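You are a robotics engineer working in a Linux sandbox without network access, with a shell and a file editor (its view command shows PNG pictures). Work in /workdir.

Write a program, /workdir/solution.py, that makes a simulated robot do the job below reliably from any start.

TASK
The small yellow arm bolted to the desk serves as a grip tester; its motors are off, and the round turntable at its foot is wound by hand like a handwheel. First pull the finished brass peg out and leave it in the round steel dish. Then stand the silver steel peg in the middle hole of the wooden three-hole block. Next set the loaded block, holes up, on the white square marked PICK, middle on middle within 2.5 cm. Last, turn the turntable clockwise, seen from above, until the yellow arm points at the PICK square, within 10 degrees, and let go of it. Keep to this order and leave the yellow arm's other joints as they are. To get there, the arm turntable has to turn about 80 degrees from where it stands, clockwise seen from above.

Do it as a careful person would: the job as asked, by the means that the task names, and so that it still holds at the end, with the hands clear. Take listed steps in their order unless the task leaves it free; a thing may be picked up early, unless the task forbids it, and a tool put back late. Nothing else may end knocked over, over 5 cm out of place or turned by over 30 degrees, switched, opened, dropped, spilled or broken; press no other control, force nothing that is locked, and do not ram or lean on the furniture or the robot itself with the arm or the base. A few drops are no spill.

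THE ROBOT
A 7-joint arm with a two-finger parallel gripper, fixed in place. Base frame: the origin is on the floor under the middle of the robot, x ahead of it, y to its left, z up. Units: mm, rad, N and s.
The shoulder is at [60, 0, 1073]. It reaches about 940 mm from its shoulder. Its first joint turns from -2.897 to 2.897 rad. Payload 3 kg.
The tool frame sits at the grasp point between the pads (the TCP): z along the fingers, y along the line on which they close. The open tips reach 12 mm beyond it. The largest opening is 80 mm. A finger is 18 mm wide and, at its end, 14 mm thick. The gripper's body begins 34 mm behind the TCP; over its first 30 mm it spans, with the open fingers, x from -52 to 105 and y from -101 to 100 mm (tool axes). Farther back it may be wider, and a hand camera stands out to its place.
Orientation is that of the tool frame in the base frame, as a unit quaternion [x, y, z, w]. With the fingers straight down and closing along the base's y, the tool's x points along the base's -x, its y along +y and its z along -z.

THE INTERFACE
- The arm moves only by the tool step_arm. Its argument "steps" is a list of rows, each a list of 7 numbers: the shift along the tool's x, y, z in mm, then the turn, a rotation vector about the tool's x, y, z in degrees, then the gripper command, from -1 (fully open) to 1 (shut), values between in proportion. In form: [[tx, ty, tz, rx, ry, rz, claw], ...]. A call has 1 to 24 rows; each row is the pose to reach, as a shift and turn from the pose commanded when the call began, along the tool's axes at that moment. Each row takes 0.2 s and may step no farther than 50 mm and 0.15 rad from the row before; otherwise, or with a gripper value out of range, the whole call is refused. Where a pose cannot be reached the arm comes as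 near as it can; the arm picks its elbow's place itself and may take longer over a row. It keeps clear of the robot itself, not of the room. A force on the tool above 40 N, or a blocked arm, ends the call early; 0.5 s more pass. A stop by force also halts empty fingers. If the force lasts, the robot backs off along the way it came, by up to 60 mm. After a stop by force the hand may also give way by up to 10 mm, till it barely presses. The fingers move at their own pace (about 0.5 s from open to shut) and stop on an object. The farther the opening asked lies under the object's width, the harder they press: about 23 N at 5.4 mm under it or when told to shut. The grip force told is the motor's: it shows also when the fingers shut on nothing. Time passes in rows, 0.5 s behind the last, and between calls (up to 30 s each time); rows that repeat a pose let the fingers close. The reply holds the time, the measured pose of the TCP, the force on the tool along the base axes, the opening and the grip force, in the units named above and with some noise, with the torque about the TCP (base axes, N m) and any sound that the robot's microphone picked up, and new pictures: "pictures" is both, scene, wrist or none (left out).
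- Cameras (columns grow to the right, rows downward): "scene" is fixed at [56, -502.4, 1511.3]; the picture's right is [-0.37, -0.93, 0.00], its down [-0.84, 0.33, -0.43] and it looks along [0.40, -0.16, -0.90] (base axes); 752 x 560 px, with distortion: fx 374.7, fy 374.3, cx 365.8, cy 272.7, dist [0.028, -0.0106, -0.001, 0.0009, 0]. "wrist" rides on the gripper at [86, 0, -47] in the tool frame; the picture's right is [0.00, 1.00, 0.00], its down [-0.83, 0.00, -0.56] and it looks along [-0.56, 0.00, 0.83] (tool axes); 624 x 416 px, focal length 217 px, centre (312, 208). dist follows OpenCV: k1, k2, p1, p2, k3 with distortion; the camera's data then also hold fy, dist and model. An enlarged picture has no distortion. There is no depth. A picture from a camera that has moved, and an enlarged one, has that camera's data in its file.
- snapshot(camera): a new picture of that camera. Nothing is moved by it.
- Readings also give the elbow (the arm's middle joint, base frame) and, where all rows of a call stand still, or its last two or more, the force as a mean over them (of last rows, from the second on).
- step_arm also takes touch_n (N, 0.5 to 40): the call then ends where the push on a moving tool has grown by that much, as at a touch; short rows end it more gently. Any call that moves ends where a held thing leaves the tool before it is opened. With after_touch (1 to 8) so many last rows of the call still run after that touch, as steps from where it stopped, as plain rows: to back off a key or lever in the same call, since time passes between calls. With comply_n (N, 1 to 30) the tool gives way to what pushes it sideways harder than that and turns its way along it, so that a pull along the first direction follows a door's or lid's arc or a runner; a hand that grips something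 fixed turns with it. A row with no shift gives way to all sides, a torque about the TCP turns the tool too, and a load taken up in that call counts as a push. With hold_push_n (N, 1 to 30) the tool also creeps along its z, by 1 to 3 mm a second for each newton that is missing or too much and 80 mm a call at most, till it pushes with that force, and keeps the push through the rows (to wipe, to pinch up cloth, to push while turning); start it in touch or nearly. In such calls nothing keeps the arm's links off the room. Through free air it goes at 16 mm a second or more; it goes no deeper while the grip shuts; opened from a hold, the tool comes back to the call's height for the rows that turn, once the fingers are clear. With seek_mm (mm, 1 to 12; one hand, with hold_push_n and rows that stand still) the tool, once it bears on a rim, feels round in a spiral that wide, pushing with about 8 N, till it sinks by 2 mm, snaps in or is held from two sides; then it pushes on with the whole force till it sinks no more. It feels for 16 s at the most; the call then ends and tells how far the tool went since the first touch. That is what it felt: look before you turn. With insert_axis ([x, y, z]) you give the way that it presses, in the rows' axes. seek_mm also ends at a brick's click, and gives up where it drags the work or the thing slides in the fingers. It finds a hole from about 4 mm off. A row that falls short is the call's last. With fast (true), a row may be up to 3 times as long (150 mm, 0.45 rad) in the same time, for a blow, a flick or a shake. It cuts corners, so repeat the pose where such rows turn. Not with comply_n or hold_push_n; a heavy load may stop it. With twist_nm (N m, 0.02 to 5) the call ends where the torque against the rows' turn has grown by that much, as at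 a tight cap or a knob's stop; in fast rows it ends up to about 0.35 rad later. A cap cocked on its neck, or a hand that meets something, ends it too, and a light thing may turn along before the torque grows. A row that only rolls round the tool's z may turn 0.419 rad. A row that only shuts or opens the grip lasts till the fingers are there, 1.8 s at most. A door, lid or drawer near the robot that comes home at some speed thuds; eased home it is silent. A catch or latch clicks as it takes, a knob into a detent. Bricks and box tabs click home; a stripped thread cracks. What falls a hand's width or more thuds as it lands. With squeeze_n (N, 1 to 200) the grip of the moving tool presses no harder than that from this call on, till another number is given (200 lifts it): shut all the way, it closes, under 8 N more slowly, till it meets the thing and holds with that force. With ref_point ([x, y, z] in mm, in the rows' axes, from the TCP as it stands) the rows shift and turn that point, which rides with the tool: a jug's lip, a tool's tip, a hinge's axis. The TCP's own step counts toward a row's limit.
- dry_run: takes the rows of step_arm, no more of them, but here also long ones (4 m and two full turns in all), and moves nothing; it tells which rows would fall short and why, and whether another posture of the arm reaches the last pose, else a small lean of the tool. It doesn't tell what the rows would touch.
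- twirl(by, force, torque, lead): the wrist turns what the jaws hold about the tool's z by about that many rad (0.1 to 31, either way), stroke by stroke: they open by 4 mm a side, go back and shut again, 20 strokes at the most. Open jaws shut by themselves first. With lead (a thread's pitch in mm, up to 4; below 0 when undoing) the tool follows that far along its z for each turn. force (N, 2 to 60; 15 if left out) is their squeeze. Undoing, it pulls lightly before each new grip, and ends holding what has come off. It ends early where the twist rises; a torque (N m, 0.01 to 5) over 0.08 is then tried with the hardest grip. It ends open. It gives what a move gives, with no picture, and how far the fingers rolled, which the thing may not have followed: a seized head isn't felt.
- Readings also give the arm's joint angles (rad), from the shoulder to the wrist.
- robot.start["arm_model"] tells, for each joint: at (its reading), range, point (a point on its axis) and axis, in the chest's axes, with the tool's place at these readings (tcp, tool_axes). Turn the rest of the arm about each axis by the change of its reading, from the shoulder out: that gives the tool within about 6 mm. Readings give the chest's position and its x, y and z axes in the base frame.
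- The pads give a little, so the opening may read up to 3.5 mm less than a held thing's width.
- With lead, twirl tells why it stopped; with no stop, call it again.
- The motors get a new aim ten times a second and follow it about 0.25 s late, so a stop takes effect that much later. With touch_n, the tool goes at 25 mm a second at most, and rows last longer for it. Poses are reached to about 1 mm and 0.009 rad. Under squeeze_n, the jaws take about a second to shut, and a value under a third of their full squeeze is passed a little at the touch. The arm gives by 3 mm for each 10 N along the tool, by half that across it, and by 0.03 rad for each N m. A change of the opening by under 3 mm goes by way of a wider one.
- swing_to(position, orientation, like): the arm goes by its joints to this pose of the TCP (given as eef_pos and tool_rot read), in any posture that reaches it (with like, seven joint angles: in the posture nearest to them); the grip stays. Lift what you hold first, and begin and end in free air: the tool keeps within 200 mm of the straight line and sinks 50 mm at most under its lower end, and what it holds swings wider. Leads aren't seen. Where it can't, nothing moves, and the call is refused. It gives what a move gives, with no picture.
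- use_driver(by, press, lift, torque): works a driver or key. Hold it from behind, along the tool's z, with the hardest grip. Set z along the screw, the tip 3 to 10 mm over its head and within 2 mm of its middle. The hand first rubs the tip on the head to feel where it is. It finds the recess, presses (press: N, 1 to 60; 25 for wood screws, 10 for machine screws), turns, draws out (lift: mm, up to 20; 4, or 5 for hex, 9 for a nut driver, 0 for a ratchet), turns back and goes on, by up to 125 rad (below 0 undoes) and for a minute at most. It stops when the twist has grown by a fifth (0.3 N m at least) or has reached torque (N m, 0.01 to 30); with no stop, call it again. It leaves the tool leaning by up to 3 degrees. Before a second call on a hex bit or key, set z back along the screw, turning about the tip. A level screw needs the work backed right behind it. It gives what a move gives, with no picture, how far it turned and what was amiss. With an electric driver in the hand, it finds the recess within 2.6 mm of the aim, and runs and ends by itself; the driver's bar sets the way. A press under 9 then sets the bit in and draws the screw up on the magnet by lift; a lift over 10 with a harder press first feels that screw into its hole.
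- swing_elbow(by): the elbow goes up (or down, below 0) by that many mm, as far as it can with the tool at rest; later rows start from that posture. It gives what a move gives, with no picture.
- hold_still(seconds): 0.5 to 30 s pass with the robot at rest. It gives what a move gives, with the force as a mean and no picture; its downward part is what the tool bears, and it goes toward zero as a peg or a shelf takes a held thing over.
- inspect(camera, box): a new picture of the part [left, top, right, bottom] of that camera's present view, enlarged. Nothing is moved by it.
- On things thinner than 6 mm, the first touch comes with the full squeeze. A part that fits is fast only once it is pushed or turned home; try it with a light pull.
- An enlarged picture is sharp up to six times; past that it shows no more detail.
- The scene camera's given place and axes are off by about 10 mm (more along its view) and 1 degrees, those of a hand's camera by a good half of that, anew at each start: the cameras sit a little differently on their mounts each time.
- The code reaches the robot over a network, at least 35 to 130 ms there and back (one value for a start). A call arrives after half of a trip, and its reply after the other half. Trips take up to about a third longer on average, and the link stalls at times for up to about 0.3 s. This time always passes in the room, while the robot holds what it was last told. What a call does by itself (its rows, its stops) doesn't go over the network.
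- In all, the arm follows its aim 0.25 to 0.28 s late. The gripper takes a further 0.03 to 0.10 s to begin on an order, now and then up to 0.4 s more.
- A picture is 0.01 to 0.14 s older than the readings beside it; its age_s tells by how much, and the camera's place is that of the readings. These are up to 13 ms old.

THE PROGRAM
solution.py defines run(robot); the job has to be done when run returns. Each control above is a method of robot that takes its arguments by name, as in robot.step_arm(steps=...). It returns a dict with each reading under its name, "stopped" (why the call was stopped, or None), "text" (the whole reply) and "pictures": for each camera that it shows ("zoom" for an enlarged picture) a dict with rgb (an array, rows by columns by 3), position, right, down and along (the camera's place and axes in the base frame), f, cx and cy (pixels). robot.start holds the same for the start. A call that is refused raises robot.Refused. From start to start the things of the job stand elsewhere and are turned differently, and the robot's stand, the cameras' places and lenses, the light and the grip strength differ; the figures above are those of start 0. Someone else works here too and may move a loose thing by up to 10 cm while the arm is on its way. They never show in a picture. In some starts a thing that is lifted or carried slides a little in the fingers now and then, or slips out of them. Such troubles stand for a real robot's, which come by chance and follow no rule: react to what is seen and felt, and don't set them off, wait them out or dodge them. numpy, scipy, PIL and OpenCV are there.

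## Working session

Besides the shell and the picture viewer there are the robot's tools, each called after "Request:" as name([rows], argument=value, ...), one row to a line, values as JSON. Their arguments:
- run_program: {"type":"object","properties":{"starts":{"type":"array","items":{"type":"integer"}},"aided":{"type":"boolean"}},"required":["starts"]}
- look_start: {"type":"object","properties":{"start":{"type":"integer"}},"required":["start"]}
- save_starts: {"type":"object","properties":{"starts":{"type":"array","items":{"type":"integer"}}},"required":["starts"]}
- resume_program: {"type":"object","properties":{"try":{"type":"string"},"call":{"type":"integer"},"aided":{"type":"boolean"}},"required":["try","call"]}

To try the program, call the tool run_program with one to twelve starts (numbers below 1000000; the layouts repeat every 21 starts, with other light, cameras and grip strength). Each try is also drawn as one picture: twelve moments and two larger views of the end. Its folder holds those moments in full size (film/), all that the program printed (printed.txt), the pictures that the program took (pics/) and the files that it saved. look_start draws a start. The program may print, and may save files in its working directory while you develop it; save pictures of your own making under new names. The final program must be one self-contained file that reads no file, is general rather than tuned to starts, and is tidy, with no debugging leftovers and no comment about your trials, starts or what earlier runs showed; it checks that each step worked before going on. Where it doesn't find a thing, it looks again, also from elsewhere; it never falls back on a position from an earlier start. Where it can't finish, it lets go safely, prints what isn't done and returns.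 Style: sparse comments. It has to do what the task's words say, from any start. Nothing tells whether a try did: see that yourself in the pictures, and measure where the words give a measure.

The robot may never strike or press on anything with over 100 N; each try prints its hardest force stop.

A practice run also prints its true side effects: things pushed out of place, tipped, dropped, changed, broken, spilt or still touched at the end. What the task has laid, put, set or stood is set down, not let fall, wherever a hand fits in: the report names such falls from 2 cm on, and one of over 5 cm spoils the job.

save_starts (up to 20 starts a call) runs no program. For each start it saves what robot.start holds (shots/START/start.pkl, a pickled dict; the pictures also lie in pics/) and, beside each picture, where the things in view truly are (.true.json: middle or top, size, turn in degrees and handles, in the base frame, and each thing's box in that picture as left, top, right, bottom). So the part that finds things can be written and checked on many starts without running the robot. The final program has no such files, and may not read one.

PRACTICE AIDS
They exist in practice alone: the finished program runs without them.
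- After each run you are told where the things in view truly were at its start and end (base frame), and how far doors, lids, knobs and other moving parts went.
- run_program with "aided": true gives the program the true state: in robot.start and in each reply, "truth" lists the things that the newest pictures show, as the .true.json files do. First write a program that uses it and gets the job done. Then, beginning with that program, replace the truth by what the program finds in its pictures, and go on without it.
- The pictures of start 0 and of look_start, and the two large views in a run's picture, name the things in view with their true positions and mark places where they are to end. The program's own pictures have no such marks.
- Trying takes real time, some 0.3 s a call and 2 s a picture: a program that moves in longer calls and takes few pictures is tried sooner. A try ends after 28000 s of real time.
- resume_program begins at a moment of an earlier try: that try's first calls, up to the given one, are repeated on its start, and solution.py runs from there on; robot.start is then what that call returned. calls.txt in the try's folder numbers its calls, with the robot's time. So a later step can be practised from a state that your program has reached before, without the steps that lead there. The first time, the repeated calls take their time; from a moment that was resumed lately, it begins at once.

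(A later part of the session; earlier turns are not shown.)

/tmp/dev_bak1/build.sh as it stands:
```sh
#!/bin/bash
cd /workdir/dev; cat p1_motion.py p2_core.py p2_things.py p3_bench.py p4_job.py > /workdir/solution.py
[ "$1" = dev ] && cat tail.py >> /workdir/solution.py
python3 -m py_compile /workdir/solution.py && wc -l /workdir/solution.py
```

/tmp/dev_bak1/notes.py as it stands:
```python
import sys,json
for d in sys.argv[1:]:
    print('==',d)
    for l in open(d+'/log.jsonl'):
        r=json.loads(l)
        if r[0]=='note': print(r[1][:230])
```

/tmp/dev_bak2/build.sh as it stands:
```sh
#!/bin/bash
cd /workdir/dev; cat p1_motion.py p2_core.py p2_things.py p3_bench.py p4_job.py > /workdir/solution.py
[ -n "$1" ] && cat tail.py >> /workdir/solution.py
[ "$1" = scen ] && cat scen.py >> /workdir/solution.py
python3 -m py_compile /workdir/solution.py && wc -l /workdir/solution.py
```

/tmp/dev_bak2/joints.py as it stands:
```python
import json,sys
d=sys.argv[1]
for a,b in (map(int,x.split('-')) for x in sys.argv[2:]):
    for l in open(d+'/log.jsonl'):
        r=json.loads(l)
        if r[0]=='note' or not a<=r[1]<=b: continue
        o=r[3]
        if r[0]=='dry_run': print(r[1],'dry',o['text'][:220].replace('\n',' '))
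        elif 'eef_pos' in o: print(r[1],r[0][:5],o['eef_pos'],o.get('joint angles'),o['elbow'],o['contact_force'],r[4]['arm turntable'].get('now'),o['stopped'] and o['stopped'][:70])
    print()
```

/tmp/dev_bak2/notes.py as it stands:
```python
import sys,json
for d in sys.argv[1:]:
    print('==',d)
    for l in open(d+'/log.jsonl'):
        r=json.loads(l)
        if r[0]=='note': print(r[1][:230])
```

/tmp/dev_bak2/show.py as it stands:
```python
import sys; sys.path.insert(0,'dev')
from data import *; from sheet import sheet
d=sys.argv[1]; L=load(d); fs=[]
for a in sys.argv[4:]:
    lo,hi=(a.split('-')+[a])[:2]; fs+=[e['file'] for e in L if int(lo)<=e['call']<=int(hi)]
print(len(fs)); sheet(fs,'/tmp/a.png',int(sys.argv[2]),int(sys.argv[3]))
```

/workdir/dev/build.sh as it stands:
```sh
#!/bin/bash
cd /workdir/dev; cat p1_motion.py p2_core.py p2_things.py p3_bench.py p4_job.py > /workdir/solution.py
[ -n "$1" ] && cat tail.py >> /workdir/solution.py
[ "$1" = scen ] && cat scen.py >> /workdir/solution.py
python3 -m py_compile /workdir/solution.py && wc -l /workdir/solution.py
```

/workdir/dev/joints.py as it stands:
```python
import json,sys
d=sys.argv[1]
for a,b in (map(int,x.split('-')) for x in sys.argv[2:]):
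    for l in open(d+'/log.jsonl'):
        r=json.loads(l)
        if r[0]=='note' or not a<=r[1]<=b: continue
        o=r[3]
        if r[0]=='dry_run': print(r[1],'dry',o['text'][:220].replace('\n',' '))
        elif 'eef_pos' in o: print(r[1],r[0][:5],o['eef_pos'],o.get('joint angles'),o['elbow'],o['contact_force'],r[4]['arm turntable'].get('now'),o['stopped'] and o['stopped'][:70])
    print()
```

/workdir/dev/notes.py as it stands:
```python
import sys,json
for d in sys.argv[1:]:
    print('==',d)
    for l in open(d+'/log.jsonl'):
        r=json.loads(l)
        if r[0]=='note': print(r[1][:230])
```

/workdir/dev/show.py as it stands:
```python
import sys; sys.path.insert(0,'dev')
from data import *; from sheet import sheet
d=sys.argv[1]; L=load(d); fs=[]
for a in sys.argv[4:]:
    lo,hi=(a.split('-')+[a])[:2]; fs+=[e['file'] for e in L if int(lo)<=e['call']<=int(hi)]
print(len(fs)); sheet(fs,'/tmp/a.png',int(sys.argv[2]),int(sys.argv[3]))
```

```bash
cd /workdir; dev/build.sh dev
```

```text
1652 /workdir/solution.py
```

Request:
run_program(starts=[42,43,44,45,46,47,48,49,50,51], aided=true)

```text
start 42: the program ran to its end; ended at 227 s after 173 calls; force stops 0; side effects: none; picture: runs/017_start42/film.png
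truly, at the start (base frame, mm): brass peg middle [173.0, -763.0, 796.0], turned -180.0 degrees; steel parts dish middle [312.0, -752.0, 777.0], turned 18.0 degrees; steel peg middle [260.0, -540.0, 790.0], turned -180.0 degrees; peg hole b top [123.0, -763.0, 766.0], turned -180.0 degrees; peg block middle [123.0, -763.0, 773.0], turned -180.0 degrees; pick sticker top [30.0, -670.0, 760.0], turned -180.0 degrees; arm turntable middle [30.0, -900.0, 852.0], turned to 80.0 degrees (shut 0.0, open 90.0); test cube middle [-70.0, -555.0, 772.0], turned 171.0 degrees; test cube middle [-142.0, -563.0, 772.0], turned -175.0 degrees; test cube middle [-214.0, -555.0, 772.0], turned -161.0 degrees; forearm link middle [-129.0, -872.0, 998.0], turned to 55.0 degrees (shut 0.0, open 120.0); left gripper jaw middle [-178.0, -836.0, 924.0], slid to 0.0 (shut 0.0, open 21.0); emergency stop knob middle [280.0, -640.0, 836.0], slid to 0.0 (shut 0.0, open 7.0); test cube middle [-286.0, -563.0, 772.0], turned -147.0 degrees; upper arm link middle [-20.0, -891.0, 948.0], turned to 35.0 degrees (shut 0.0, open 85.0); arm wrist link middle [-183.0, -862.0, 963.0], turned to 90.0 degrees (shut 0.0, open 90.0)
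truly, at the end (base frame, mm): brass peg middle [310.0, -754.0, 801.0], turned -120.0 degrees; steel parts dish middle [312.0, -752.0, 777.0], turned 18.0 degrees; steel peg middle [30.0, -670.0, 796.0], turned -180.0 degrees; peg hole b top [30.0, -670.0, 766.0], turned 180.0 degrees; peg block middle [30.0, -670.0, 773.0], turned 180.0 degrees; pick sticker top [30.0, -670.0, 760.0], turned -180.0 degrees; arm turntable middle [30.0, -900.0, 852.0], turned to 2.8 degrees (shut 0.0, open 90.0); forearm link middle [22.0, -738.0, 997.0], turned to 55.3 degrees (shut 0.0, open 120.0); arm wrist link middle [19.0, -684.0, 962.0], turned to 90.0 degrees (shut 0.0, open 90.0); right gripper jaw middle [-7.0, -686.0, 922.0], slid to 0.0 (shut 0.0, open 21.0); left gripper jaw middle [46.0, -683.0, 922.0], slid to 0.0 (shut 0.0, open 21.0); upper arm link middle [27.0, -849.0, 948.0], turned to 35.2 degrees (shut 0.0, open 85.0); test cube middle [-142.0, -563.0, 772.0], turned -175.0 degrees; test cube middle [-70.0, -555.0, 772.0], turned 171.0 degrees; test cube middle [-214.0, -555.0, 772.0], turned -161.0 degrees; test cube middle [-286.0, -563.0, 772.0], turned -147.0 degrees
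truly, parts that move: arm turntable turns from 0 (shut) to 90 (open) degrees: 80 at the start, 2.8 to 80 on the way, 2.8 at the end; forearm link turns from 0 (shut) to 120 (open) degrees: 55 at the start, 55 to 55.3 on the way, 55.3 at the end; left gripper jaw slides from 0 (shut) to 21 (open) mm: 0 at the start, 0 to 0 on the way, 0 at the end; emergency stop knob slides from 0 (shut) to 7 (open) mm: 0 at the start, 0 to 0 on the way, 0 at the end; upper arm link turns from 0 (shut) to 85 (open) degrees: 35 at the start, 35 to 35.2 on the way, 35.2 at the end; arm wrist link turns from 0 (shut) to 90 (open) degrees: 90 at the start, 90 to 90 on the way, 90 at the end; bench scale tare button slides from 0 (shut) to 2 (open) mm: -0 at the start, -0 to -0 on the way, -0 at the end; right gripper jaw slides from 0 (shut) to 21 (open) mm: 0 at the start, 0 to 0 on the way, 0 at the end
Done.

start 43: the program ran to its end; ended at 216 s after 171 calls; force stops 0; side effects: none; picture: runs/017_start43/film.png
truly, at the start (base frame, mm): brass peg middle [487.0, 298.0, 796.0], turned -90.0 degrees; steel parts dish middle [758.0, 325.0, 777.0], turned -90.0 degrees; steel peg middle [540.0, 310.0, 790.0], turned -90.0 degrees; peg hole b top [487.0, 248.0, 766.0], turned -90.0 degrees; peg block middle [487.0, 248.0, 773.0], turned -90.0 degrees; pick sticker top [670.0, 80.0, 760.0], turned -90.0 degrees; arm turntable middle [900.0, 80.0, 852.0], turned to 80.0 degrees (shut 0.0, open 90.0); test cube middle [555.0, -164.0, 772.0], turned -71.0 degrees; test cube middle [563.0, -236.0, 772.0], turned -57.0 degrees; test cube middle [563.0, -92.0, 772.0], turned -85.0 degrees; test cube middle [555.0, -20.0, 772.0], turned -99.0 degrees; cross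 screwdriver middle [575.0, -380.0, 775.0], turned -86.0 degrees; left gripper jaw middle [836.0, -128.0, 924.0], slid to 0.0 (shut 0.0, open 21.0); arm wrist link middle [862.0, -133.0, 963.0], turned to 90.0 degrees (shut 0.0, open 90.0); forearm link middle [872.0, -79.0, 998.0], turned to 55.0 degrees (shut 0.0, open 120.0)
truly, at the end (base frame, mm): brass peg middle [755.0, 330.0, 778.0], turned -150.0 degrees; steel parts dish middle [758.0, 325.0, 777.0], turned -90.0 degrees; steel peg middle [671.0, 80.0, 796.0], turned -90.0 degrees; peg hole b top [671.0, 81.0, 766.0], turned -90.0 degrees; peg block middle [671.0, 81.0, 773.0], turned -90.0 degrees; pick sticker top [670.0, 80.0, 760.0], turned -90.0 degrees; arm turntable middle [900.0, 80.0, 852.0], turned to 2.2 degrees (shut 0.0, open 90.0); forearm link middle [738.0, 74.0, 997.0], turned to 55.3 degrees (shut 0.0, open 120.0); arm wrist link middle [684.0, 72.0, 962.0], turned to 90.0 degrees (shut 0.0, open 90.0); right gripper jaw middle [685.0, 45.0, 922.0], slid to 0.0 (shut 0.0, open 21.0); upper arm link middle [849.0, 78.0, 948.0], turned to 35.2 degrees (shut 0.0, open 85.0); left gripper jaw middle [683.0, 98.0, 922.0], slid to 0.0 (shut 0.0, open 21.0); test cube middle [563.0, -92.0, 772.0], turned -85.0 degrees; test cube middle [555.0, -20.0, 772.0], turned -99.0 degrees; test cube middle [555.0, -164.0, 772.0], turned -71.0 degrees; test cube middle [563.0, -236.0, 772.0], turned -57.0 degrees
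truly, parts that move: arm turntable turns from 0 (shut) to 90 (open) degrees: 80 at the start, 2.2 to 80 on the way, 2.2 at the end; left gripper jaw slides from 0 (shut) to 21 (open) mm: 0 at the start, 0 to 0 on the way, 0 at the end; arm wrist link turns from 0 (shut) to 90 (open) degrees: 90 at the start, 90 to 90 on the way, 90 at the end; forearm link turns from 0 (shut) to 120 (open) degrees: 55 at the start, 55 to 55.3 on the way, 55.3 at the end; upper arm link turns from 0 (shut) to 85 (open) degrees: 35 at the start, 35 to 35.2 on the way, 35.2 at the end; emergency stop knob slides from 0 (shut) to 7 (open) mm: 0 at the start, 0 to 0 on the way, 0 at the end; bench scale tare button slides from 0 (shut) to 2 (open) mm: -0 at the start, -0 to -0 on the way, -0 at the end; right gripper jaw slides from 0 (shut) to 21 (open) mm: 0 at the start, 0 to 0 on the way, 0 at the end
Done.

start 44: the program ran to its end; ended at 224 s after 170 calls; force stops 0; side effects: none; picture: runs/017_start44/film.png
truly, at the start (base frame, mm): brass peg middle [524.0, 193.0, 796.0], turned -90.0 degrees; steel parts dish middle [728.0, 256.0, 777.0], turned 161.0 degrees; steel peg middle [540.0, 310.0, 790.0], turned -90.0 degrees; peg hole b top [524.0, 143.0, 766.0], turned -90.0 degrees; peg block middle [524.0, 143.0, 773.0], turned -90.0 degrees; pick sticker top [670.0, 80.0, 760.0], turned -90.0 degrees; arm turntable middle [900.0, 80.0, 852.0], turned to 80.0 degrees (shut 0.0, open 90.0); test cube middle [555.0, -20.0, 772.0], turned -99.0 degrees; test cube middle [563.0, -92.0, 772.0], turned -85.0 degrees; emergency stop knob middle [640.0, 330.0, 836.0], slid to 0.0 (shut 0.0, open 7.0); test cube middle [555.0, -164.0, 772.0], turned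 -71.0 degrees
truly, at the end (base frame, mm): brass peg middle [726.0, 263.0, 778.0], turned 31.0 degrees; steel parts dish middle [728.0, 256.0, 777.0], turned 161.0 degrees; steel peg middle [670.0, 81.0, 796.0], turned -89.0 degrees; peg hole b top [670.0, 80.0, 766.0], turned -90.0 degrees; peg block middle [670.0, 80.0, 773.0], turned -90.0 degrees; pick sticker top [670.0, 80.0, 760.0], turned -90.0 degrees; arm turntable middle [900.0, 80.0, 852.0], turned to 2.4 degrees (shut 0.0, open 90.0); forearm link middle [738.0, 73.0, 997.0], turned to 55.3 degrees (shut 0.0, open 120.0); arm wrist link middle [684.0, 71.0, 962.0], turned to 90.0 degrees (shut 0.0, open 90.0); right gripper jaw middle [686.0, 44.0, 922.0], slid to 0.0 (shut 0.0, open 21.0); upper arm link middle [849.0, 78.0, 948.0], turned to 35.2 degrees (shut 0.0, open 85.0); left gripper jaw middle [683.0, 98.0, 922.0], slid to 0.0 (shut 0.0, open 21.0); test cube middle [563.0, -92.0, 772.0], turned -85.0 degrees; test cube middle [555.0, -20.0, 772.0], turned -99.0 degrees; test cube middle [555.0, -164.0, 772.0], turned -71.0 degrees; test cube middle [563.0, -236.0, 772.0], turned -57.0 degrees
truly, parts that move: arm turntable turns from 0 (shut) to 90 (open) degrees: 80 at the start, 2.4 to 80 on the way, 2.4 at the end; emergency stop knob slides from 0 (shut) to 7 (open) mm: 0 at the start, 0 to 0 on the way, 0 at the end; upper arm link turns from 0 (shut) to 85 (open) degrees: 35 at the start, 35 to 35.2 on the way, 35.2 at the end; forearm link turns from 0 (shut) to 120 (open) degrees: 55 at the start, 55 to 55.3 on the way, 55.3 at the end; left gripper jaw slides from 0 (shut) to 21 (open) mm: 0 at the start, 0 to 0 on the way, 0 at the end; arm wrist link turns from 0 (shut) to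 90 (open) degrees: 90 at the start, 90 to 90 on the way, 90 at the end; bench scale tare button slides from 0 (shut) to 2 (open) mm: -0 at the start, -0 to -0 on the way, -0 at the end; right gripper jaw slides from 0 (shut) to 21 (open) mm: 0 at the start, 0 to 0 on the way, 0 at the end
Done.

start 45: the program ran to its end; ended at 414 s after 308 calls; force stops 0; side effects: none; picture: runs/017_start45/film.png
truly, at the start (base frame, mm): brass peg middle [521.0, 149.0, 796.0], turned -90.0 degrees; steel parts dish middle [741.0, 302.0, 777.0], turned 10.0 degrees; steel peg middle [540.0, 310.0, 790.0], turned -90.0 degrees; peg hole b top [521.0, 99.0, 766.0], turned -90.0 degrees; peg block middle [521.0, 99.0, 773.0], turned -90.0 degrees; pick sticker top [670.0, 80.0, 760.0], turned -90.0 degrees; arm turntable middle [900.0, 80.0, 852.0], turned to 80.0 degrees (shut 0.0, open 90.0); test cube middle [555.0, -20.0, 772.0], turned -99.0 degrees; test cube middle [563.0, -92.0, 772.0], turned -85.0 degrees; test cube middle [555.0, -164.0, 772.0], turned -71.0 degrees; test cube middle [563.0, -236.0, 772.0], turned -57.0 degrees
truly, at the end (base frame, mm): 
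truly, parts that move: arm turntable turns from 0 (shut) to 90 (open) degrees: 80 at the start, 80 to 80 on the way, 80 at the end; forearm link turns from 0 (shut) to 120 (open) degrees: 55 at the start, 55 to 55 on the way, 55 at the end; left gripper jaw slides from 0 (shut) to 21 (open) mm: 0 at the start, 0 to 0 on the way, 0 at the end; arm wrist link turns from 0 (shut) to 90 (open) degrees: 90 at the start, 90 to 90 on the way, 90 at the end; upper arm link turns from 0 (shut) to 85 (open) degrees: 35 at the start, 35 to 35 on the way, 35 at the end; right gripper jaw slides from 0 (shut) to 21 (open) mm: 0 at the start, 0 to 0 on the way, 0 at the end; emergency stop knob slides from 0 (shut) to 7 (open) mm: 0 at the start, 0 to 0 on the way, 0 at the end; bench scale tare button slides from 0 (shut) to 2 (open) mm: -0 at the start, -0 to -0 on the way, -0 at the end
Looking again: a move was stopped: stopped in row 6: the held thing left the tool; the commanded pose is now the measured one.
Done.

start 46: the program ran to its end; ended at 213 s after 173 calls; force stops 0; side effects: none; picture: runs/017_start46/film.png
truly, at the start (base frame, mm): brass peg middle [781.0, 220.0, 796.0], turned -90.0 degrees; steel parts dish middle [753.0, 340.0, 777.0], turned 179.0 degrees; steel peg middle [540.0, 360.0, 790.0], turned -90.0 degrees; peg hole b top [781.0, 170.0, 766.0], turned -90.0 degrees; peg block middle [781.0, 170.0, 773.0], turned -90.0 degrees; pick sticker top [670.0, 130.0, 760.0], turned -90.0 degrees; arm turntable middle [900.0, 130.0, 852.0], turned to 80.0 degrees (shut 0.0, open 90.0); emergency stop knob middle [640.0, 380.0, 836.0], slid to 0.0 (shut 0.0, open 7.0)
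truly, at the end (base frame, mm): brass peg middle [753.0, 343.0, 778.0], turned -150.0 degrees; steel parts dish middle [753.0, 340.0, 777.0], turned 179.0 degrees; steel peg middle [671.0, 129.0, 796.0], turned -90.0 degrees; peg hole b top [671.0, 129.0, 766.0], turned -90.0 degrees; peg block middle [671.0, 129.0, 773.0], turned -90.0 degrees; pick sticker top [670.0, 130.0, 760.0], turned -90.0 degrees; arm turntable middle [900.0, 130.0, 852.0], turned to 2.1 degrees (shut 0.0, open 90.0); forearm link middle [738.0, 124.0, 997.0], turned to 55.3 degrees (shut 0.0, open 120.0); arm wrist link middle [684.0, 122.0, 962.0], turned to 90.0 degrees (shut 0.0, open 90.0); right gripper jaw middle [685.0, 95.0, 922.0], slid to 0.0 (shut 0.0, open 21.0); upper arm link middle [849.0, 128.0, 948.0], turned to 35.2 degrees (shut 0.0, open 85.0); left gripper jaw middle [683.0, 149.0, 922.0], slid to 0.0 (shut 0.0, open 21.0); test cube middle [555.0, 30.0, 772.0], turned -99.0 degrees; test cube middle [563.0, -42.0, 772.0], turned -85.0 degrees; test cube middle [555.0, -114.0, 772.0], turned -71.0 degrees; test cube middle [563.0, -186.0, 772.0], turned -57.0 degrees
truly, parts that move: arm turntable turns from 0 (shut) to 90 (open) degrees: 80 at the start, 2.1 to 80 on the way, 2.1 at the end; emergency stop knob slides from 0 (shut) to 7 (open) mm: 0 at the start, 0 to 0 on the way, 0 at the end; forearm link turns from 0 (shut) to 120 (open) degrees: 55 at the start, 55 to 55.3 on the way, 55.3 at the end; upper arm link turns from 0 (shut) to 85 (open) degrees: 35 at the start, 35 to 35.2 on the way, 35.2 at the end; left gripper jaw slides from 0 (shut) to 21 (open) mm: 0 at the start, 0 to 0 on the way, 0 at the end; arm wrist link turns from 0 (shut) to 90 (open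) degrees: 90 at the start, 90 to 90 on the way, 90 at the end; bench scale tare button slides from 0 (shut) to 2 (open) mm: -0 at the start, -0 to -0 on the way, -0 at the end; right gripper jaw slides from 0 (shut) to 21 (open) mm: 0 at the start, 0 to 0 on the way, 0 at the end
Done.

start 47: the program ran to its end; ended at 250 s after 180 calls; force stops 0; side effects: none; picture: runs/017_start47/film.png
truly, at the start (base frame, mm): brass peg middle [677.0, 55.0, 796.0], turned -90.0 degrees; steel parts dish middle [786.0, 279.0, 777.0], turned -91.0 degrees; steel peg middle [590.0, 360.0, 790.0], turned -90.0 degrees; peg hole b top [677.0, 5.0, 766.0], turned -90.0 degrees; peg block middle [677.0, 5.0, 773.0], turned -90.0 degrees; pick sticker top [720.0, 130.0, 760.0], turned -90.0 degrees; arm turntable middle [950.0, 130.0, 852.0], turned to 80.0 degrees (shut 0.0, open 90.0); test cube middle [613.0, -186.0, 772.0], turned -57.0 degrees; cross screwdriver middle [625.0, -330.0, 775.0], turned -86.0 degrees; test cube middle [605.0, -114.0, 772.0], turned -71.0 degrees; test cube middle [613.0, -42.0, 772.0], turned -85.0 degrees; test cube middle [605.0, 30.0, 772.0], turned -99.0 degrees
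truly, at the end (base frame, mm): brass peg middle [787.0, 285.0, 778.0], turned -71.0 degrees; steel parts dish middle [786.0, 279.0, 777.0], turned -91.0 degrees; steel peg middle [718.0, 129.0, 796.0], turned -89.0 degrees; peg hole b top [719.0, 129.0, 766.0], turned -90.0 degrees; peg block middle [719.0, 129.0, 773.0], turned -90.0 degrees; pick sticker top [720.0, 130.0, 760.0], turned -90.0 degrees; arm turntable middle [950.0, 130.0, 852.0], turned to 2.7 degrees (shut 0.0, open 90.0); forearm link middle [788.0, 122.0, 997.0], turned to 55.3 degrees (shut 0.0, open 120.0); arm wrist link middle [734.0, 120.0, 962.0], turned to 90.0 degrees (shut 0.0, open 90.0); right gripper jaw middle [736.0, 93.0, 922.0], slid to 0.0 (shut 0.0, open 21.0); upper arm link middle [899.0, 127.0, 948.0], turned to 35.2 degrees (shut 0.0, open 85.0); left gripper jaw middle [733.0, 147.0, 922.0], slid to 0.0 (shut 0.0, open 21.0); test cube middle [605.0, 30.0, 772.0], turned -99.0 degrees; test cube middle [613.0, -42.0, 772.0], turned -85.0 degrees; test cube middle [605.0, -114.0, 772.0], turned -71.0 degrees; test cube middle [613.0, -186.0, 772.0], turned -57.0 degrees
truly, parts that move: arm turntable turns from 0 (shut) to 90 (open) degrees: 80 at the start, 2.7 to 80 on the way, 2.7 at the end; forearm link turns from 0 (shut) to 120 (open) degrees: 55 at the start, 55 to 55.3 on the way, 55.3 at the end; upper arm link turns from 0 (shut) to 85 (open) degrees: 35 at the start, 35 to 35.2 on the way, 35.2 at the end; left gripper jaw slides from 0 (shut) to 21 (open) mm: 0 at the start, 0 to 0 on the way, 0 at the end; emergency stop knob slides from 0 (shut) to 7 (open) mm: 0 at the start, 0 to 0 on the way, 0 at the end; arm wrist link turns from 0 (shut) to 90 (open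) degrees: 90 at the start, 90 to 90 on the way, 90 at the end; bench scale tare button slides from 0 (shut) to 2 (open) mm: -0 at the start, -0 to -0 on the way, -0 at the end; right gripper jaw slides from 0 (shut) to 21 (open) mm: 0 at the start, 0 to 0 on the way, 0 at the end
Done.

start 48: the program ran to its end; ended at 206 s after 170 calls; force stops 0; side effects: none; picture: runs/017_start48/film.png
truly, at the start (base frame, mm): brass peg middle [449.0, 382.0, 796.0], turned -90.0 degrees; steel parts dish middle [758.0, 375.0, 777.0], turned -90.0 degrees; steel peg middle [540.0, 360.0, 790.0], turned -90.0 degrees; peg hole b top [449.0, 332.0, 766.0], turned -90.0 degrees; peg block middle [449.0, 332.0, 773.0], turned -90.0 degrees; pick sticker top [670.0, 130.0, 760.0], turned -90.0 degrees; arm turntable middle [900.0, 130.0, 852.0], turned to 80.0 degrees (shut 0.0, open 90.0); test cube middle [555.0, 30.0, 772.0], turned -99.0 degrees; emergency stop knob middle [640.0, 380.0, 836.0], slid to 0.0 (shut 0.0, open 7.0); test cube middle [563.0, -42.0, 772.0], turned -85.0 degrees; test cube middle [555.0, -114.0, 772.0], turned -71.0 degrees; upper arm link middle [891.0, 80.0, 948.0], turned to 35.0 degrees (shut 0.0, open 85.0); forearm link middle [872.0, -29.0, 998.0], turned to 55.0 degrees (shut 0.0, open 120.0); test cube middle [563.0, -186.0, 772.0], turned -57.0 degrees; bench scale tare button middle [864.0, 310.0, 779.0], slid to -0.0 (shut 0.0, open 2.0); right gripper jaw middle [889.0, -88.0, 924.0], slid to 0.0 (shut 0.0, open 21.0)
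truly, at the end (base frame, mm): brass peg middle [757.0, 382.0, 778.0], turned -165.0 degrees; steel parts dish middle [758.0, 375.0, 777.0], turned -90.0 degrees; steel peg middle [670.0, 130.0, 796.0], turned -89.0 degrees; peg hole b top [670.0, 130.0, 766.0], turned -90.0 degrees; peg block middle [670.0, 130.0, 773.0], turned -90.0 degrees; pick sticker top [670.0, 130.0, 760.0], turned -90.0 degrees; arm turntable middle [900.0, 130.0, 852.0], turned to 1.2 degrees (shut 0.0, open 90.0); forearm link middle [738.0, 126.0, 997.0], turned to 55.3 degrees (shut 0.0, open 120.0); arm wrist link middle [684.0, 125.0, 962.0], turned to 90.0 degrees (shut 0.0, open 90.0); right gripper jaw middle [685.0, 99.0, 922.0], slid to 0.0 (shut 0.0, open 21.0); upper arm link middle [849.0, 129.0, 948.0], turned to 35.2 degrees (shut 0.0, open 85.0); left gripper jaw middle [684.0, 152.0, 922.0], slid to 0.0 (shut 0.0, open 21.0); test cube middle [555.0, 30.0, 772.0], turned -99.0 degrees; test cube middle [563.0, -42.0, 772.0], turned -85.0 degrees; test cube middle [555.0, -114.0, 772.0], turned -71.0 degrees; test cube middle [563.0, -186.0, 772.0], turned -57.0 degrees
truly, parts that move: arm turntable turns from 0 (shut) to 90 (open) degrees: 80 at the start, 1.2 to 80 on the way, 1.2 at the end; emergency stop knob slides from 0 (shut) to 7 (open) mm: 0 at the start, 0 to 0 on the way, 0 at the end; upper arm link turns from 0 (shut) to 85 (open) degrees: 35 at the start, 35 to 35.2 on the way, 35.2 at the end; forearm link turns from 0 (shut) to 120 (open) degrees: 55 at the start, 55 to 55.3 on the way, 55.3 at the end; bench scale tare button slides from 0 (shut) to 2 (open) mm: -0 at the start, -0 to -0 on the way, -0 at the end; right gripper jaw slides from 0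 (shut) to 21 (open) mm: 0 at the start, 0 to 0 on the way, 0 at the end; left gripper jaw slides from 0 (shut) to 21 (open) mm: 0 at the start, 0 to 0 on the way, 0 at the end; arm wrist link turns from 0 (shut) to 90 (open) degrees: 90 at the start, 90 to 90 on the way, 90 at the end
Done.

start 49: the program ran to its end; ended at 223 s after 179 calls; force stops 0; side effects: none; picture: runs/017_start49/film.png
truly, at the start (base frame, mm): brass peg middle [434.0, 368.0, 796.0], turned -90.0 degrees; steel parts dish middle [810.0, 308.0, 777.0], turned -87.0 degrees; steel peg middle [590.0, 360.0, 790.0], turned -90.0 degrees; peg hole b top [434.0, 318.0, 766.0], turned -90.0 degrees; peg block middle [434.0, 318.0, 773.0], turned -90.0 degrees; pick sticker top [720.0, 130.0, 760.0], turned -90.0 degrees; arm turntable middle [950.0, 130.0, 852.0], turned to 80.0 degrees (shut 0.0, open 90.0)
truly, at the end (base frame, mm): brass peg middle [812.0, 314.0, 778.0], turned -180.0 degrees; steel parts dish middle [810.0, 308.0, 777.0], turned -87.0 degrees; steel peg middle [719.0, 131.0, 796.0], turned -90.0 degrees; peg hole b top [719.0, 131.0, 766.0], turned -90.0 degrees; peg block middle [719.0, 131.0, 773.0], turned -90.0 degrees; pick sticker top [720.0, 130.0, 760.0], turned -90.0 degrees; arm turntable middle [950.0, 130.0, 852.0], turned to 3.1 degrees (shut 0.0, open 90.0); forearm link middle [788.0, 121.0, 997.0], turned to 55.3 degrees (shut 0.0, open 120.0); arm wrist link middle [734.0, 118.0, 962.0], turned to 90.0 degrees (shut 0.0, open 90.0); right gripper jaw middle [736.0, 92.0, 922.0], slid to 0.0 (shut 0.0, open 21.0); upper arm link middle [899.0, 127.0, 948.0], turned to 35.2 degrees (shut 0.0, open 85.0); left gripper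 jaw middle [733.0, 145.0, 922.0], slid to 0.0 (shut 0.0, open 21.0); test cube middle [605.0, 30.0, 772.0], turned -99.0 degrees; test cube middle [613.0, -42.0, 772.0], turned -85.0 degrees; test cube middle [605.0, -114.0, 772.0], turned -71.0 degrees; test cube middle [613.0, -186.0, 772.0], turned -57.0 degrees
truly, parts that move: arm turntable turns from 0 (shut) to 90 (open) degrees: 80 at the start, 3.1 to 80 on the way, 3.1 at the end; emergency stop knob slides from 0 (shut) to 7 (open) mm: 0 at the start, 0 to 0 on the way, 0 at the end; forearm link turns from 0 (shut) to 120 (open) degrees: 55 at the start, 55 to 55.3 on the way, 55.3 at the end; upper arm link turns from 0 (shut) to 85 (open) degrees: 35 at the start, 35 to 35.2 on the way, 35.2 at the end; left gripper jaw slides from 0 (shut) to 21 (open) mm: 0 at the start, 0 to 0 on the way, 0 at the end; arm wrist link turns from 0 (shut) to 90 (open) degrees: 90 at the start, 90 to 90 on the way, 90 at the end; bench scale tare button slides from 0 (shut) to 2 (open) mm: -0 at the start, -0 to -0 on the way, -0 at the end; right gripper jaw slides from 0 (shut) to 21 (open) mm: 0 at the start, 0 to 0 on the way, 0 at the end
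Done.

start 50: the program ran to its end; ended at 257 s after 203 calls; force stops 0; side effects: none; picture: runs/017_start50/film.png
truly, at the start (base frame, mm): brass peg middle [744.0, 271.0, 796.0], turned -90.0 degrees; steel parts dish middle [748.0, 374.0, 777.0], turned 179.0 degrees; steel peg middle [540.0, 310.0, 790.0], turned -90.0 degrees; peg hole b top [744.0, 221.0, 766.0], turned -90.0 degrees; peg block middle [744.0, 221.0, 773.0], turned -90.0 degrees; pick sticker top [670.0, 80.0, 760.0], turned -90.0 degrees; arm turntable middle [900.0, 80.0, 852.0], turned to 80.0 degrees (shut 0.0, open 90.0); test cube middle [555.0, -20.0, 772.0], turned -99.0 degrees; test cube middle [563.0, -92.0, 772.0], turned -85.0 degrees; emergency stop knob middle [640.0, 330.0, 836.0], slid to 0.0 (shut 0.0, open 7.0); test cube middle [555.0, -164.0, 772.0], turned -71.0 degrees
truly, at the end (base frame, mm): brass peg middle [759.0, 366.0, 778.0], turned -18.0 degrees; steel parts dish middle [748.0, 374.0, 777.0], turned 179.0 degrees; steel peg middle [671.0, 77.0, 796.0], turned -90.0 degrees; peg hole b top [670.0, 78.0, 766.0], turned -90.0 degrees; peg block middle [670.0, 78.0, 773.0], turned -90.0 degrees; pick sticker top [670.0, 80.0, 760.0], turned -90.0 degrees; arm turntable middle [900.0, 80.0, 852.0], turned to 2.1 degrees (shut 0.0, open 90.0); forearm link middle [738.0, 74.0, 997.0], turned to 55.3 degrees (shut 0.0, open 120.0); arm wrist link middle [684.0, 72.0, 962.0], turned to 90.0 degrees (shut 0.0, open 90.0); right gripper jaw middle [685.0, 45.0, 922.0], slid to 0.0 (shut 0.0, open 21.0); upper arm link middle [849.0, 78.0, 948.0], turned to 35.2 degrees (shut 0.0, open 85.0); left gripper jaw middle [683.0, 99.0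, 922.0], slid to 0.0 (shut 0.0, open 21.0); test cube middle [563.0, -92.0, 772.0], turned -85.0 degrees; test cube middle [555.0, -20.0, 772.0], turned -99.0 degrees; test cube middle [555.0, -164.0, 772.0], turned -71.0 degrees; test cube middle [563.0, -236.0, 772.0], turned -57.0 degrees
truly, parts that move: arm turntable turns from 0 (shut) to 90 (open) degrees: 80 at the start, 2.1 to 80 on the way, 2.1 at the end; emergency stop knob slides from 0 (shut) to 7 (open) mm: 0 at the start, 0 to 0 on the way, 0 at the end; upper arm link turns from 0 (shut) to 85 (open) degrees: 35 at the start, 35 to 35.2 on the way, 35.2 at the end; forearm link turns from 0 (shut) to 120 (open) degrees: 55 at the start, 55 to 55.3 on the way, 55.3 at the end; left gripper jaw slides from 0 (shut) to 21 (open) mm: 0 at the start, 0 to 0 on the way, 0 at the end; arm wrist link turns from 0 (shut) to 90 (open) degrees: 90 at the start, 90 to 90 on the way, 90 at the end; bench scale tare button slides from 0 (shut) to 2 (open) mm: -0 at the start, -0 to -0 on the way, -0 at the end; right gripper jaw slides from 0 (shut) to 21 (open) mm: 0 at the start, 0 to 0 on the way, 0 at the end
Done.

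start 51: the program ran to its end; ended at 206 s after 172 calls; force stops 0; side effects: none; picture: runs/017_start51/film.png
truly, at the start (base frame, mm): brass peg middle [615.0, 128.0, 796.0], turned -90.0 degrees; steel parts dish middle [787.0, 282.0, 777.0], turned 58.0 degrees; steel peg middle [590.0, 260.0, 790.0], turned -90.0 degrees; peg hole b top [615.0, 78.0, 766.0], turned -90.0 degrees; peg block middle [615.0, 78.0, 773.0], turned -90.0 degrees; pick sticker top [720.0, 30.0, 760.0], turned -90.0 degrees; arm turntable middle [950.0, 30.0, 852.0], turned to 80.0 degrees (shut 0.0, open 90.0); emergency stop knob middle [690.0, 280.0, 836.0], slid to 0.0 (shut 0.0, open 7.0); test cube middle [605.0, -70.0, 772.0], turned -99.0 degrees
truly, at the end (base frame, mm): brass peg middle [786.0, 289.0, 778.0], turned 15.0 degrees; steel parts dish middle [787.0, 282.0, 777.0], turned 58.0 degrees; steel peg middle [720.0, 30.0, 796.0], turned -91.0 degrees; peg hole b top [721.0, 30.0, 766.0], turned -90.0 degrees; peg block middle [721.0, 30.0, 773.0], turned -90.0 degrees; pick sticker top [720.0, 30.0, 760.0], turned -90.0 degrees; arm turntable middle [950.0, 30.0, 852.0], turned to 1.9 degrees (shut 0.0, open 90.0); forearm link middle [788.0, 25.0, 997.0], turned to 55.3 degrees (shut 0.0, open 120.0); arm wrist link middle [734.0, 23.0, 962.0], turned to 90.0 degrees (shut 0.0, open 90.0); right gripper jaw middle [735.0, -4.0, 922.0], slid to 0.0 (shut 0.0, open 21.0); upper arm link middle [899.0, 28.0, 948.0], turned to 35.2 degrees (shut 0.0, open 85.0); left gripper jaw middle [733.0, 50.0, 922.0], slid to 0.0 (shut 0.0, open 21.0); test cube middle [613.0, -142.0, 772.0], turned -85.0 degrees; test cube middle [605.0, -70.0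, 772.0], turned -99.0 degrees; test cube middle [605.0, -214.0, 772.0], turned -71.0 degrees; test cube middle [613.0, -286.0, 772.0], turned -57.0 degrees
truly, parts that move: arm turntable turns from 0 (shut) to 90 (open) degrees: 80 at the start, 1.9 to 80 on the way, 1.9 at the end; emergency stop knob slides from 0 (shut) to 7 (open) mm: 0 at the start, 0 to 0 on the way, 0 at the end; forearm link turns from 0 (shut) to 120 (open) degrees: 55 at the start, 55 to 55.3 on the way, 55.3 at the end; upper arm link turns from 0 (shut) to 85 (open) degrees: 35 at the start, 35 to 35.2 on the way, 35.2 at the end; left gripper jaw slides from 0 (shut) to 21 (open) mm: 0 at the start, 0 to 0 on the way, 0 at the end; arm wrist link turns from 0 (shut) to 90 (open) degrees: 90 at the start, 90 to 90 on the way, 90 at the end; bench scale tare button slides from 0 (shut) to 2 (open) mm: -0 at the start, -0 to -0 on the way, -0 at the end; right gripper jaw slides from 0 (shut) to 21 (open) mm: 0 at the start, 0 to 0 on the way, 0 at the end
Done.
```

```bash
cd /workdir; python3 dev/notes.py runs/017_start45 | grep -v '^\[[0-9]*\]      \(foot\|stop\)' | cut -c1-190 | awk 'NR>12' | grep -v "in_hand\|choose\|feel" | head -120
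```

```text
[31]      steel  err [-0.2 -2.6  0. ] yaw 0.0 sc 0.79 [0.79, 0.63, 0.61, 0.52]
[31] >> move_brass
[36]   measure brass True  err [-0.6 -0.1  0. ] yaw 1.6 sc 0.99 col 0.92 shown 1.00
[42]   measure brass True  err [ 0.3 -0.3  0. ] yaw 0.7 sc 0.95 col 0.94 shown 1.00
[49]   held [11.1  0.  16. ] tilt 0.1 true [11.   0.3 16.4] 0
[54]   held [11.1  0.  16. ] tilt 64.1 true [11.1 -0.2 16.9] 64
[56]   measure dish True  err [-0.1  1. ] yaw -0.0 sc 0.87 col 0.65 shown 0.44
[65]   measure brass True lying err [ 3.8 -7.7  0. ] yaw -89.7 sc 0.73 col 0.57 shown 1.00
[65] >> move_steel
[70]   measure steel True  err [-0.2 -0.   0. ] yaw -0.1 sc 0.87 col 1.00 shown 1.00
[75]   measure steel True  err [-1.7  0.2  0. ] yaw 1.5 sc 0.93 col 0.77 shown 0.47
[81]   held [-2.  -0.   6.2] tilt 0.1 true [-3.   0.3  5.9] 0
[85]   held [-2.9  0.5 30.1] tilt 0.5 true [-4.2  0.   6. ] 0
[87]   measure block True  err [-0.8  0.1] yaw 0.3 sc 0.72 col 0.62 shown 0.44
[91]   held [-4.3  0.1 43.8] tilt 0.7 true [-3.7 -0.2  6.6] 1
[93]   measure block True  err [-0.7 -0.1] yaw 0.3 sc 0.84 col 0.80 shown 0.69
[97]   held [-4.   0.2 47.5] tilt 0.3 true [-3.7  0.6  6.2] 1
[99]   measure block True  err [-0.  0.] yaw 0.3 sc 0.86 col 0.76 shown 0.69
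[102]   held [-2.5  0.3 42.6] tilt 0.4 true [-3.7  0.5  5.7] 1
[102]   foot shift [0.2 0.  0. ]
[102]   measure block True  err [-0.1  0.2] yaw 0.4 sc 0.85 col 0.81 shown 0.69
[107] MOVED steel peg [522.0, 100.0, 815.0] -> [522.0, 120.0, 794.0] -89.0 86
[111]   GLANCE moved steel [520.  100.1 796. ] -> [520.9 119.2 793. ] lying err [-1.1 -1.8  0. ] yaw -71.0 sc 0.98
[112]   measure steel True lying err [-0.7 -0.5  0. ] yaw -70.7 sc 0.99 col 0.99 shown 1.00
[112] >> move_steel
[117]   measure steel True lying err [-0.6 -0.3  0. ] yaw -70.6 sc 1.00 col 0.99 shown 1.00
[117] >> stand_steel_up
[122]   measure steel True lying err [-0.7 -1.4  0. ] yaw -70.8 sc 0.99 col 0.99 shown 1.00
[130]   held [-12.9   0.   12.1] tilt 90.0 true [-14.2   0.5  12.9] 90
[130] >> set_down
[134]   held [-12.9   0.   12.1] tilt 0.2 true [-14.3  -0.1  12.7] 180
[139] >> move_steel
[144]   measure steel True  err [-0.2  0.2  0. ] yaw 0.7 sc 1.00 col 1.00 shown 1.00
[149]   measure steel True  err [-0.7 -1.   0. ] yaw 1.7 sc 0.94 col 1.00 shown 0.88
[155]   held [ 0.9 -0.   6.2] tilt 0.3 true [0.  0.2 6.3] 180
[157] STOPPED stopped in row 6: the held thing left the tool; the commanded pose is now the measured one [0.1, 1.4, -0.1]
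[157] !! move_steel Retry('a move was stopped: stopped in row 6: the held thing left the tool; the commanded pose is now the measured one')
[157] >> free_hand
[159] >> survey
[172]   heading agreement 0.48
[172] stock 8.2s clutter 2154 theta 81.39 80.0 pick [-0.2 -0.1  0. ] mount [-4.5 -3.9 14.7]
[172]      block  err [-0.1  0.2] yaw 0.4 sc 0.85 [0.73]
[172]      dish  err [-0.1  1. ] yaw -0.0 sc 0.87 [0.68, 0.46]
[172]      brass lying err [-4.6 -4.   0. ] yaw -90.0 sc 0.67 [0.67, 0.49, 0.45, 0.36]
[172]      steel  err [-0.2 -1.6  0. ] yaw -2.0 sc 0.89 [0.89, 0.49, 0.46, 0.46]
[172] >> move_steel
[172] >> look_about steel
[194]   measure steel True  err [0.1 0.4 0. ] yaw -0.0 sc 0.87 col 0.86 shown 1.00
[199]   measure steel True  err [0.2 0.  0. ] yaw 0.5 sc 1.00 col 1.00 shown 1.00
[206]   held [1.6 0.  6.3] tilt 0.0 true [1.2 0.3 6.1] 180
[210]   held [1.6 0.  6.3] tilt 0.3 true [ 1.1 -0.3  6.1] 180
[212]   measure block True  err [-0.5 -0.4] yaw 0.4 sc 0.79 col 0.80 shown 0.83
[215]   held [1.6 0.  6.3] tilt 0.3 true [ 1.4 -0.4  6.5] 180
[215]   foot shift [-0.3  0.4 -0. ]
[215]   measure block True  err [-0.2 -0.9] yaw 0.3 sc 0.76 col 0.81 shown 0.69
[223]   held [1.2 0.4 6.1] tilt 0.4 true [1.5 0.  5.9] 180
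[223]   foot shift [ 0.1 -0.3  0. ]
[223]   measure block True  err [-0.4 -0.8] yaw 0.3 sc 0.74 col 0.58 shown 0.44
[236]   measure steel True  err [0.3 0.1 0. ] yaw 0.7 sc 0.81 col 0.87 shown 1.00
[236] >> unwind
[239] >> move_block
[244]   measure block True  err [-0.8  0. ] yaw 0.3 sc 0.86 col 0.44 shown 0.44
[249]   measure block True  err [-0.6 -1.1] yaw 0.1 sc 0.94 col 0.10 shown 0.11
[256]   held [42.2 -0.   4.4] tilt 0.1 true [41.9 -0.7  4.9] 0
[260]   held [42.2 -0.   4.4] tilt 0.3 true [41.6 -0.9  5.2] 0
[270]   measure block True  err [-0.6  0.1] yaw -0.1 sc 0.87 col 0.40 shown 0.44
[271]   measure steel True  err [-0.7 -0.3  0. ] yaw 0.7 sc 0.94 col 0.99 shown 1.00
[271] >> wind
[294] >> survey
[308]   heading agreement 0.32
[308] stock 4.8s clutter 2177 theta 1.39 80.0 pick [-0.2 -0.1  0. ] mount [-4.5 -3.9 14.7]
[308]      block  err [-0.6  0.1] yaw -0.1 sc 0.87 [0.48]
[308]      dish  err [-0.1  1. ] yaw -0.0 sc 0.87 [0.74, 0.48]
[308]      brass lying err [-4.6 -4.   0. ] yaw -90.0 sc 0.67 [0.72, 0.44, 0.4, 0.39]
[308]      steel  err [-0.7 -0.3  0. ] yaw 0.7 sc 0.94 [0.93, 0.6, 0.57, 0.57]
[308] END [ 642.8  -54.3 1088.5] 80.0
```

```bash
cd /workdir; python3 dev/notes.py runs/017_start45 | grep '^\[\(8[1-9]\|9[0-9]\|10[0-9]\|27[1-9]\|2[89][0-9]\)\]' | cut -c1-170;  python3 dev/joints.py runs/017_start45 271-296 | cut -c1-170; python3 dev/show.py runs/017_start45 3 620 81 85 91 296-308
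```

```text
[81]   in_hand 0.75 [-1.3  0.7 -0.1] [ 0.1 -0.  -0. ]
[81]   held [-2.  -0.   6.2] tilt 0.1 true [-3.   0.3  5.9] 0
[82]   choose 6.5s cost 39 of 4 [519.8  95.9 822.2] head -0 tilt 0
[85]   in_hand 0.77 [-0.9  0.5 23.9] [ 0.4 -0.   0. ]
[85]   held [-2.9  0.5 30.1] tilt 0.5 true [-4.2  0.   6. ] 0
[87]   measure block True  err [-0.8  0.1] yaw 0.3 sc 0.72 col 0.62 shown 0.44
[88]   choose 0.8s cost 0 of 4 [517.4  98.4 846.1] head 0 tilt 0
[91]   in_hand 0.68 [-1.4 -0.4 13.7] [ 0.8 -0.  -0. ]
[91]   held [-4.3  0.1 43.8] tilt 0.7 true [-3.7 -0.2  6.6] 1
[93]   measure block True  err [-0.7 -0.1] yaw 0.3 sc 0.84 col 0.80 shown 0.69
[94]   choose 0.9s cost 0 of 4 [516.1  98.  859.8] head 0 tilt 1
[97]   in_hand 0.58 [0.3 0.1 3.7] [-0. -0. -0.]
[97]   held [-4.   0.2 47.5] tilt 0.3 true [-3.7  0.6  6.2] 1
[99]   measure block True  err [-0.  0.] yaw 0.3 sc 0.86 col 0.76 shown 0.69
[102]   in_hand 0.68 [ 1.5  0.1 -4.9] [0.1 0.  0. ]
[102]   held [-2.5  0.3 42.6] tilt 0.4 true [-3.7  0.5  5.7] 1
[102]   foot shift [0.2 0.  0. ]
[102]   measure block True  err [-0.1  0.2] yaw 0.4 sc 0.85 col 0.81 shown 0.69
[104]   feel False [ -0.   -0.  -11.4] went [ -0.5   0.3 -10.1] z 850.9
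[105]   feel False [ -0.   -0.  -18.3] went [ -0.1   0.8 -18.2] z 832.7
[107] MOVED steel peg [522.0, 100.0, 815.0] -> [522.0, 120.0, 794.0] -89.0 86
[271]   measure steel True  err [-0.7 -0.3  0. ] yaw 0.7 sc 0.94 col 0.99 shown 1.00
[271] >> wind
[275]   feel False [ 33.9  -4.9 -12.3] went [ 36.6  -6.  -14.3] z 844.0
[294] >> survey
272 step_ [632.1, 138.9, 964.1] [0.223, 0.215, 0.099, 2.124, -0.653, 0.777, -1.4] [199.5, 41.1, 1363.3] [0.4, 0.5, 0.3] 80.0 None
273 step_ [728.7, 120.3, 920.1] [0.506, 0.597, -0.115, 1.883, -1.651, 1.115, -0.675] [280.1, 112.1, 1290.1] [0.2, -0.2, 0.1] 80.0 None
274 step_ [822.8, 37.0, 858.3] [0.253, 0.791, -0.19, 1.681, -2.669, 0.648, -0.173] [336.3, 55.5, 1236.3] [-0.2, 0.0, -0.6] 80.0 None
275 step_ [859.4, 31.0, 844.0] [0.216, 0.916, -0.183, 1.484, -2.648, 0.579, -0.202] [356.8, 49.8, 1203.8] [0.1, -0.3, -0.8] 80.0 None
276 step_ [859.3, 36.7, 846.2] [0.225, 0.913, -0.182, 1.487, -2.627, 0.585, -0.213] [357.9, 52.1, 1201.0] [0.2, 0.4, -0.9] 80.0 None
277 step_ [857.0, 41.3, 845.1] [0.232, 0.909, -0.182, 1.497, -2.621, 0.593, -0.216] [357.0, 52.2, 1202.2] [0.3, -0.1, 0.2] 80.0 None
278 step_ [854.1, 42.7, 846.1] [0.264, 0.908, -0.199, 1.508, -2.44, 0.618, -0.332] [355.8, 63.3, 1202.1] [2.4, -5.6, -1.8] 80.0 None
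279 step_ [850.4, 46.2, 847.1] [0.286, 0.904, -0.201, 1.522, -2.292, 0.668, -0.412] [351.2, 67.1, 1204.0] [3.7, -10.2, -1.4] 80.0 None
280 step_ [845.5, 55.8, 847.2] [0.311, 0.904, -0.19, 1.529, -2.143, 0.728, -0.503] [351.6, 78.2, 1203.8] [-1.5, -13.0, 3.4] 80.0 None
281 step_ [844.3, 61.7, 847.6] [0.326, 0.911, -0.182, 1.52, -2.04, 0.77, -0.599] [351.9, 84.7, 1199.8] [-5.6, -12.7, 4.4] 80.0 None
282 step_ [842.9, 67.9, 847.9] [0.339, 0.922, -0.171, 1.504, -1.946, 0.817, -0.7] [349.5, 87.0, 1197.0] [-4.5, -12.9, 7.0] 80.0 None
283 step_ [843.0, 73.3, 848.4] [0.349, 0.937, -0.159, 1.48, -1.864, 0.862, -0.796] [350.0, 91.4, 1194.3] [-2.5, -11.3, 3.7] 80.0 None
284 step_ [843.5, 78.4, 849.0] [0.354, 0.949, -0.148, 1.456, -1.801, 0.892, -0.897] [350.7, 94.0, 1190.2] [-4.2, -13.2, 4.6] 80.0 None
285 step_ [843.8, 83.0, 849.9] [0.361, 0.96, -0.141, 1.435, -1.759, 0.923, -0.983] [347.4, 99.6, 1186.0] [-3.6, -11.4, 1.2] 80.0 None
286 step_ [845.0, 89.0, 850.6] [0.37, 0.983, -0.131, 1.398, -1.703, 0.972, -1.072] [352.1, 102.3, 1179.8] [-0.5, -13.1, 3.1] 80.0 None
287 step_ [846.6, 93.1, 850.9] [0.374, 0.991, -0.126, 1.379, -1.686, 0.984, -1.103] [352.9, 102.0, 1177.3] [1.2, -13.2, 0.0] 80.0 None
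288 step_ [849.1, 98.9, 851.3] [0.375, 1.007, -0.117, 1.349, -1.66, 1.0, -1.15] [353.3, 104.6, 1174.7] [-0.2, -14.0, -0.5] 80.0 None
289 step_ [851.5, 102.5, 851.7] [0.377, 1.025, -0.108, 1.316, -1.634, 1.023, -1.194] [358.0, 105.2, 1168.0] [-0.2, -16.1, -1.1] 80.0 None
290 step_ [853.8, 107.2, 851.8] [0.38, 1.044, -0.103, 1.285, -1.616, 1.042, -1.213] [353.8, 111.2, 1162.0] [0.1, -17.1, 0.4] 80.0 None
291 step_ [854.5, 108.0, 851.9] [0.379, 1.042, -0.103, 1.286, -1.618, 1.031, -1.227] [353.2, 107.9, 1162.0] [-0.9, -14.8, -0.7] 80.0 None
292 step_ [848.2, 106.4, 850.9] [0.384, 1.023, -0.106, 1.319, -1.62, 1.033, -1.206] [352.4, 108.2, 1167.3] [0.2, -0.5, 0.1] 80.0 None
293 step_ [845.7, 138.5, 861.4] [0.417, 1.025, -0.087, 1.29, -1.583, 1.077, -1.244] [348.8, 117.5, 1164.7] [0.4, 0.1, 0.3] 80.0 None
294 step_ [671.8, 248.2, 989.9] [0.304, 0.372, 0.218, 1.855, -0.866, 0.932, -1.314] [235.6, 73.7, 1338.4] [0.7, -0.1, -0.6] 80.0 None
295 dry every row is in reach
296 step_ [564.8, 141.4, 1117.9] [0.161, -0.096, 0.134, 2.058, -0.072, 1.192, -0.042] [110.4, 16.1, 1393.3] [-0.9, -0.4, 0.3] 80.0 None

6
```

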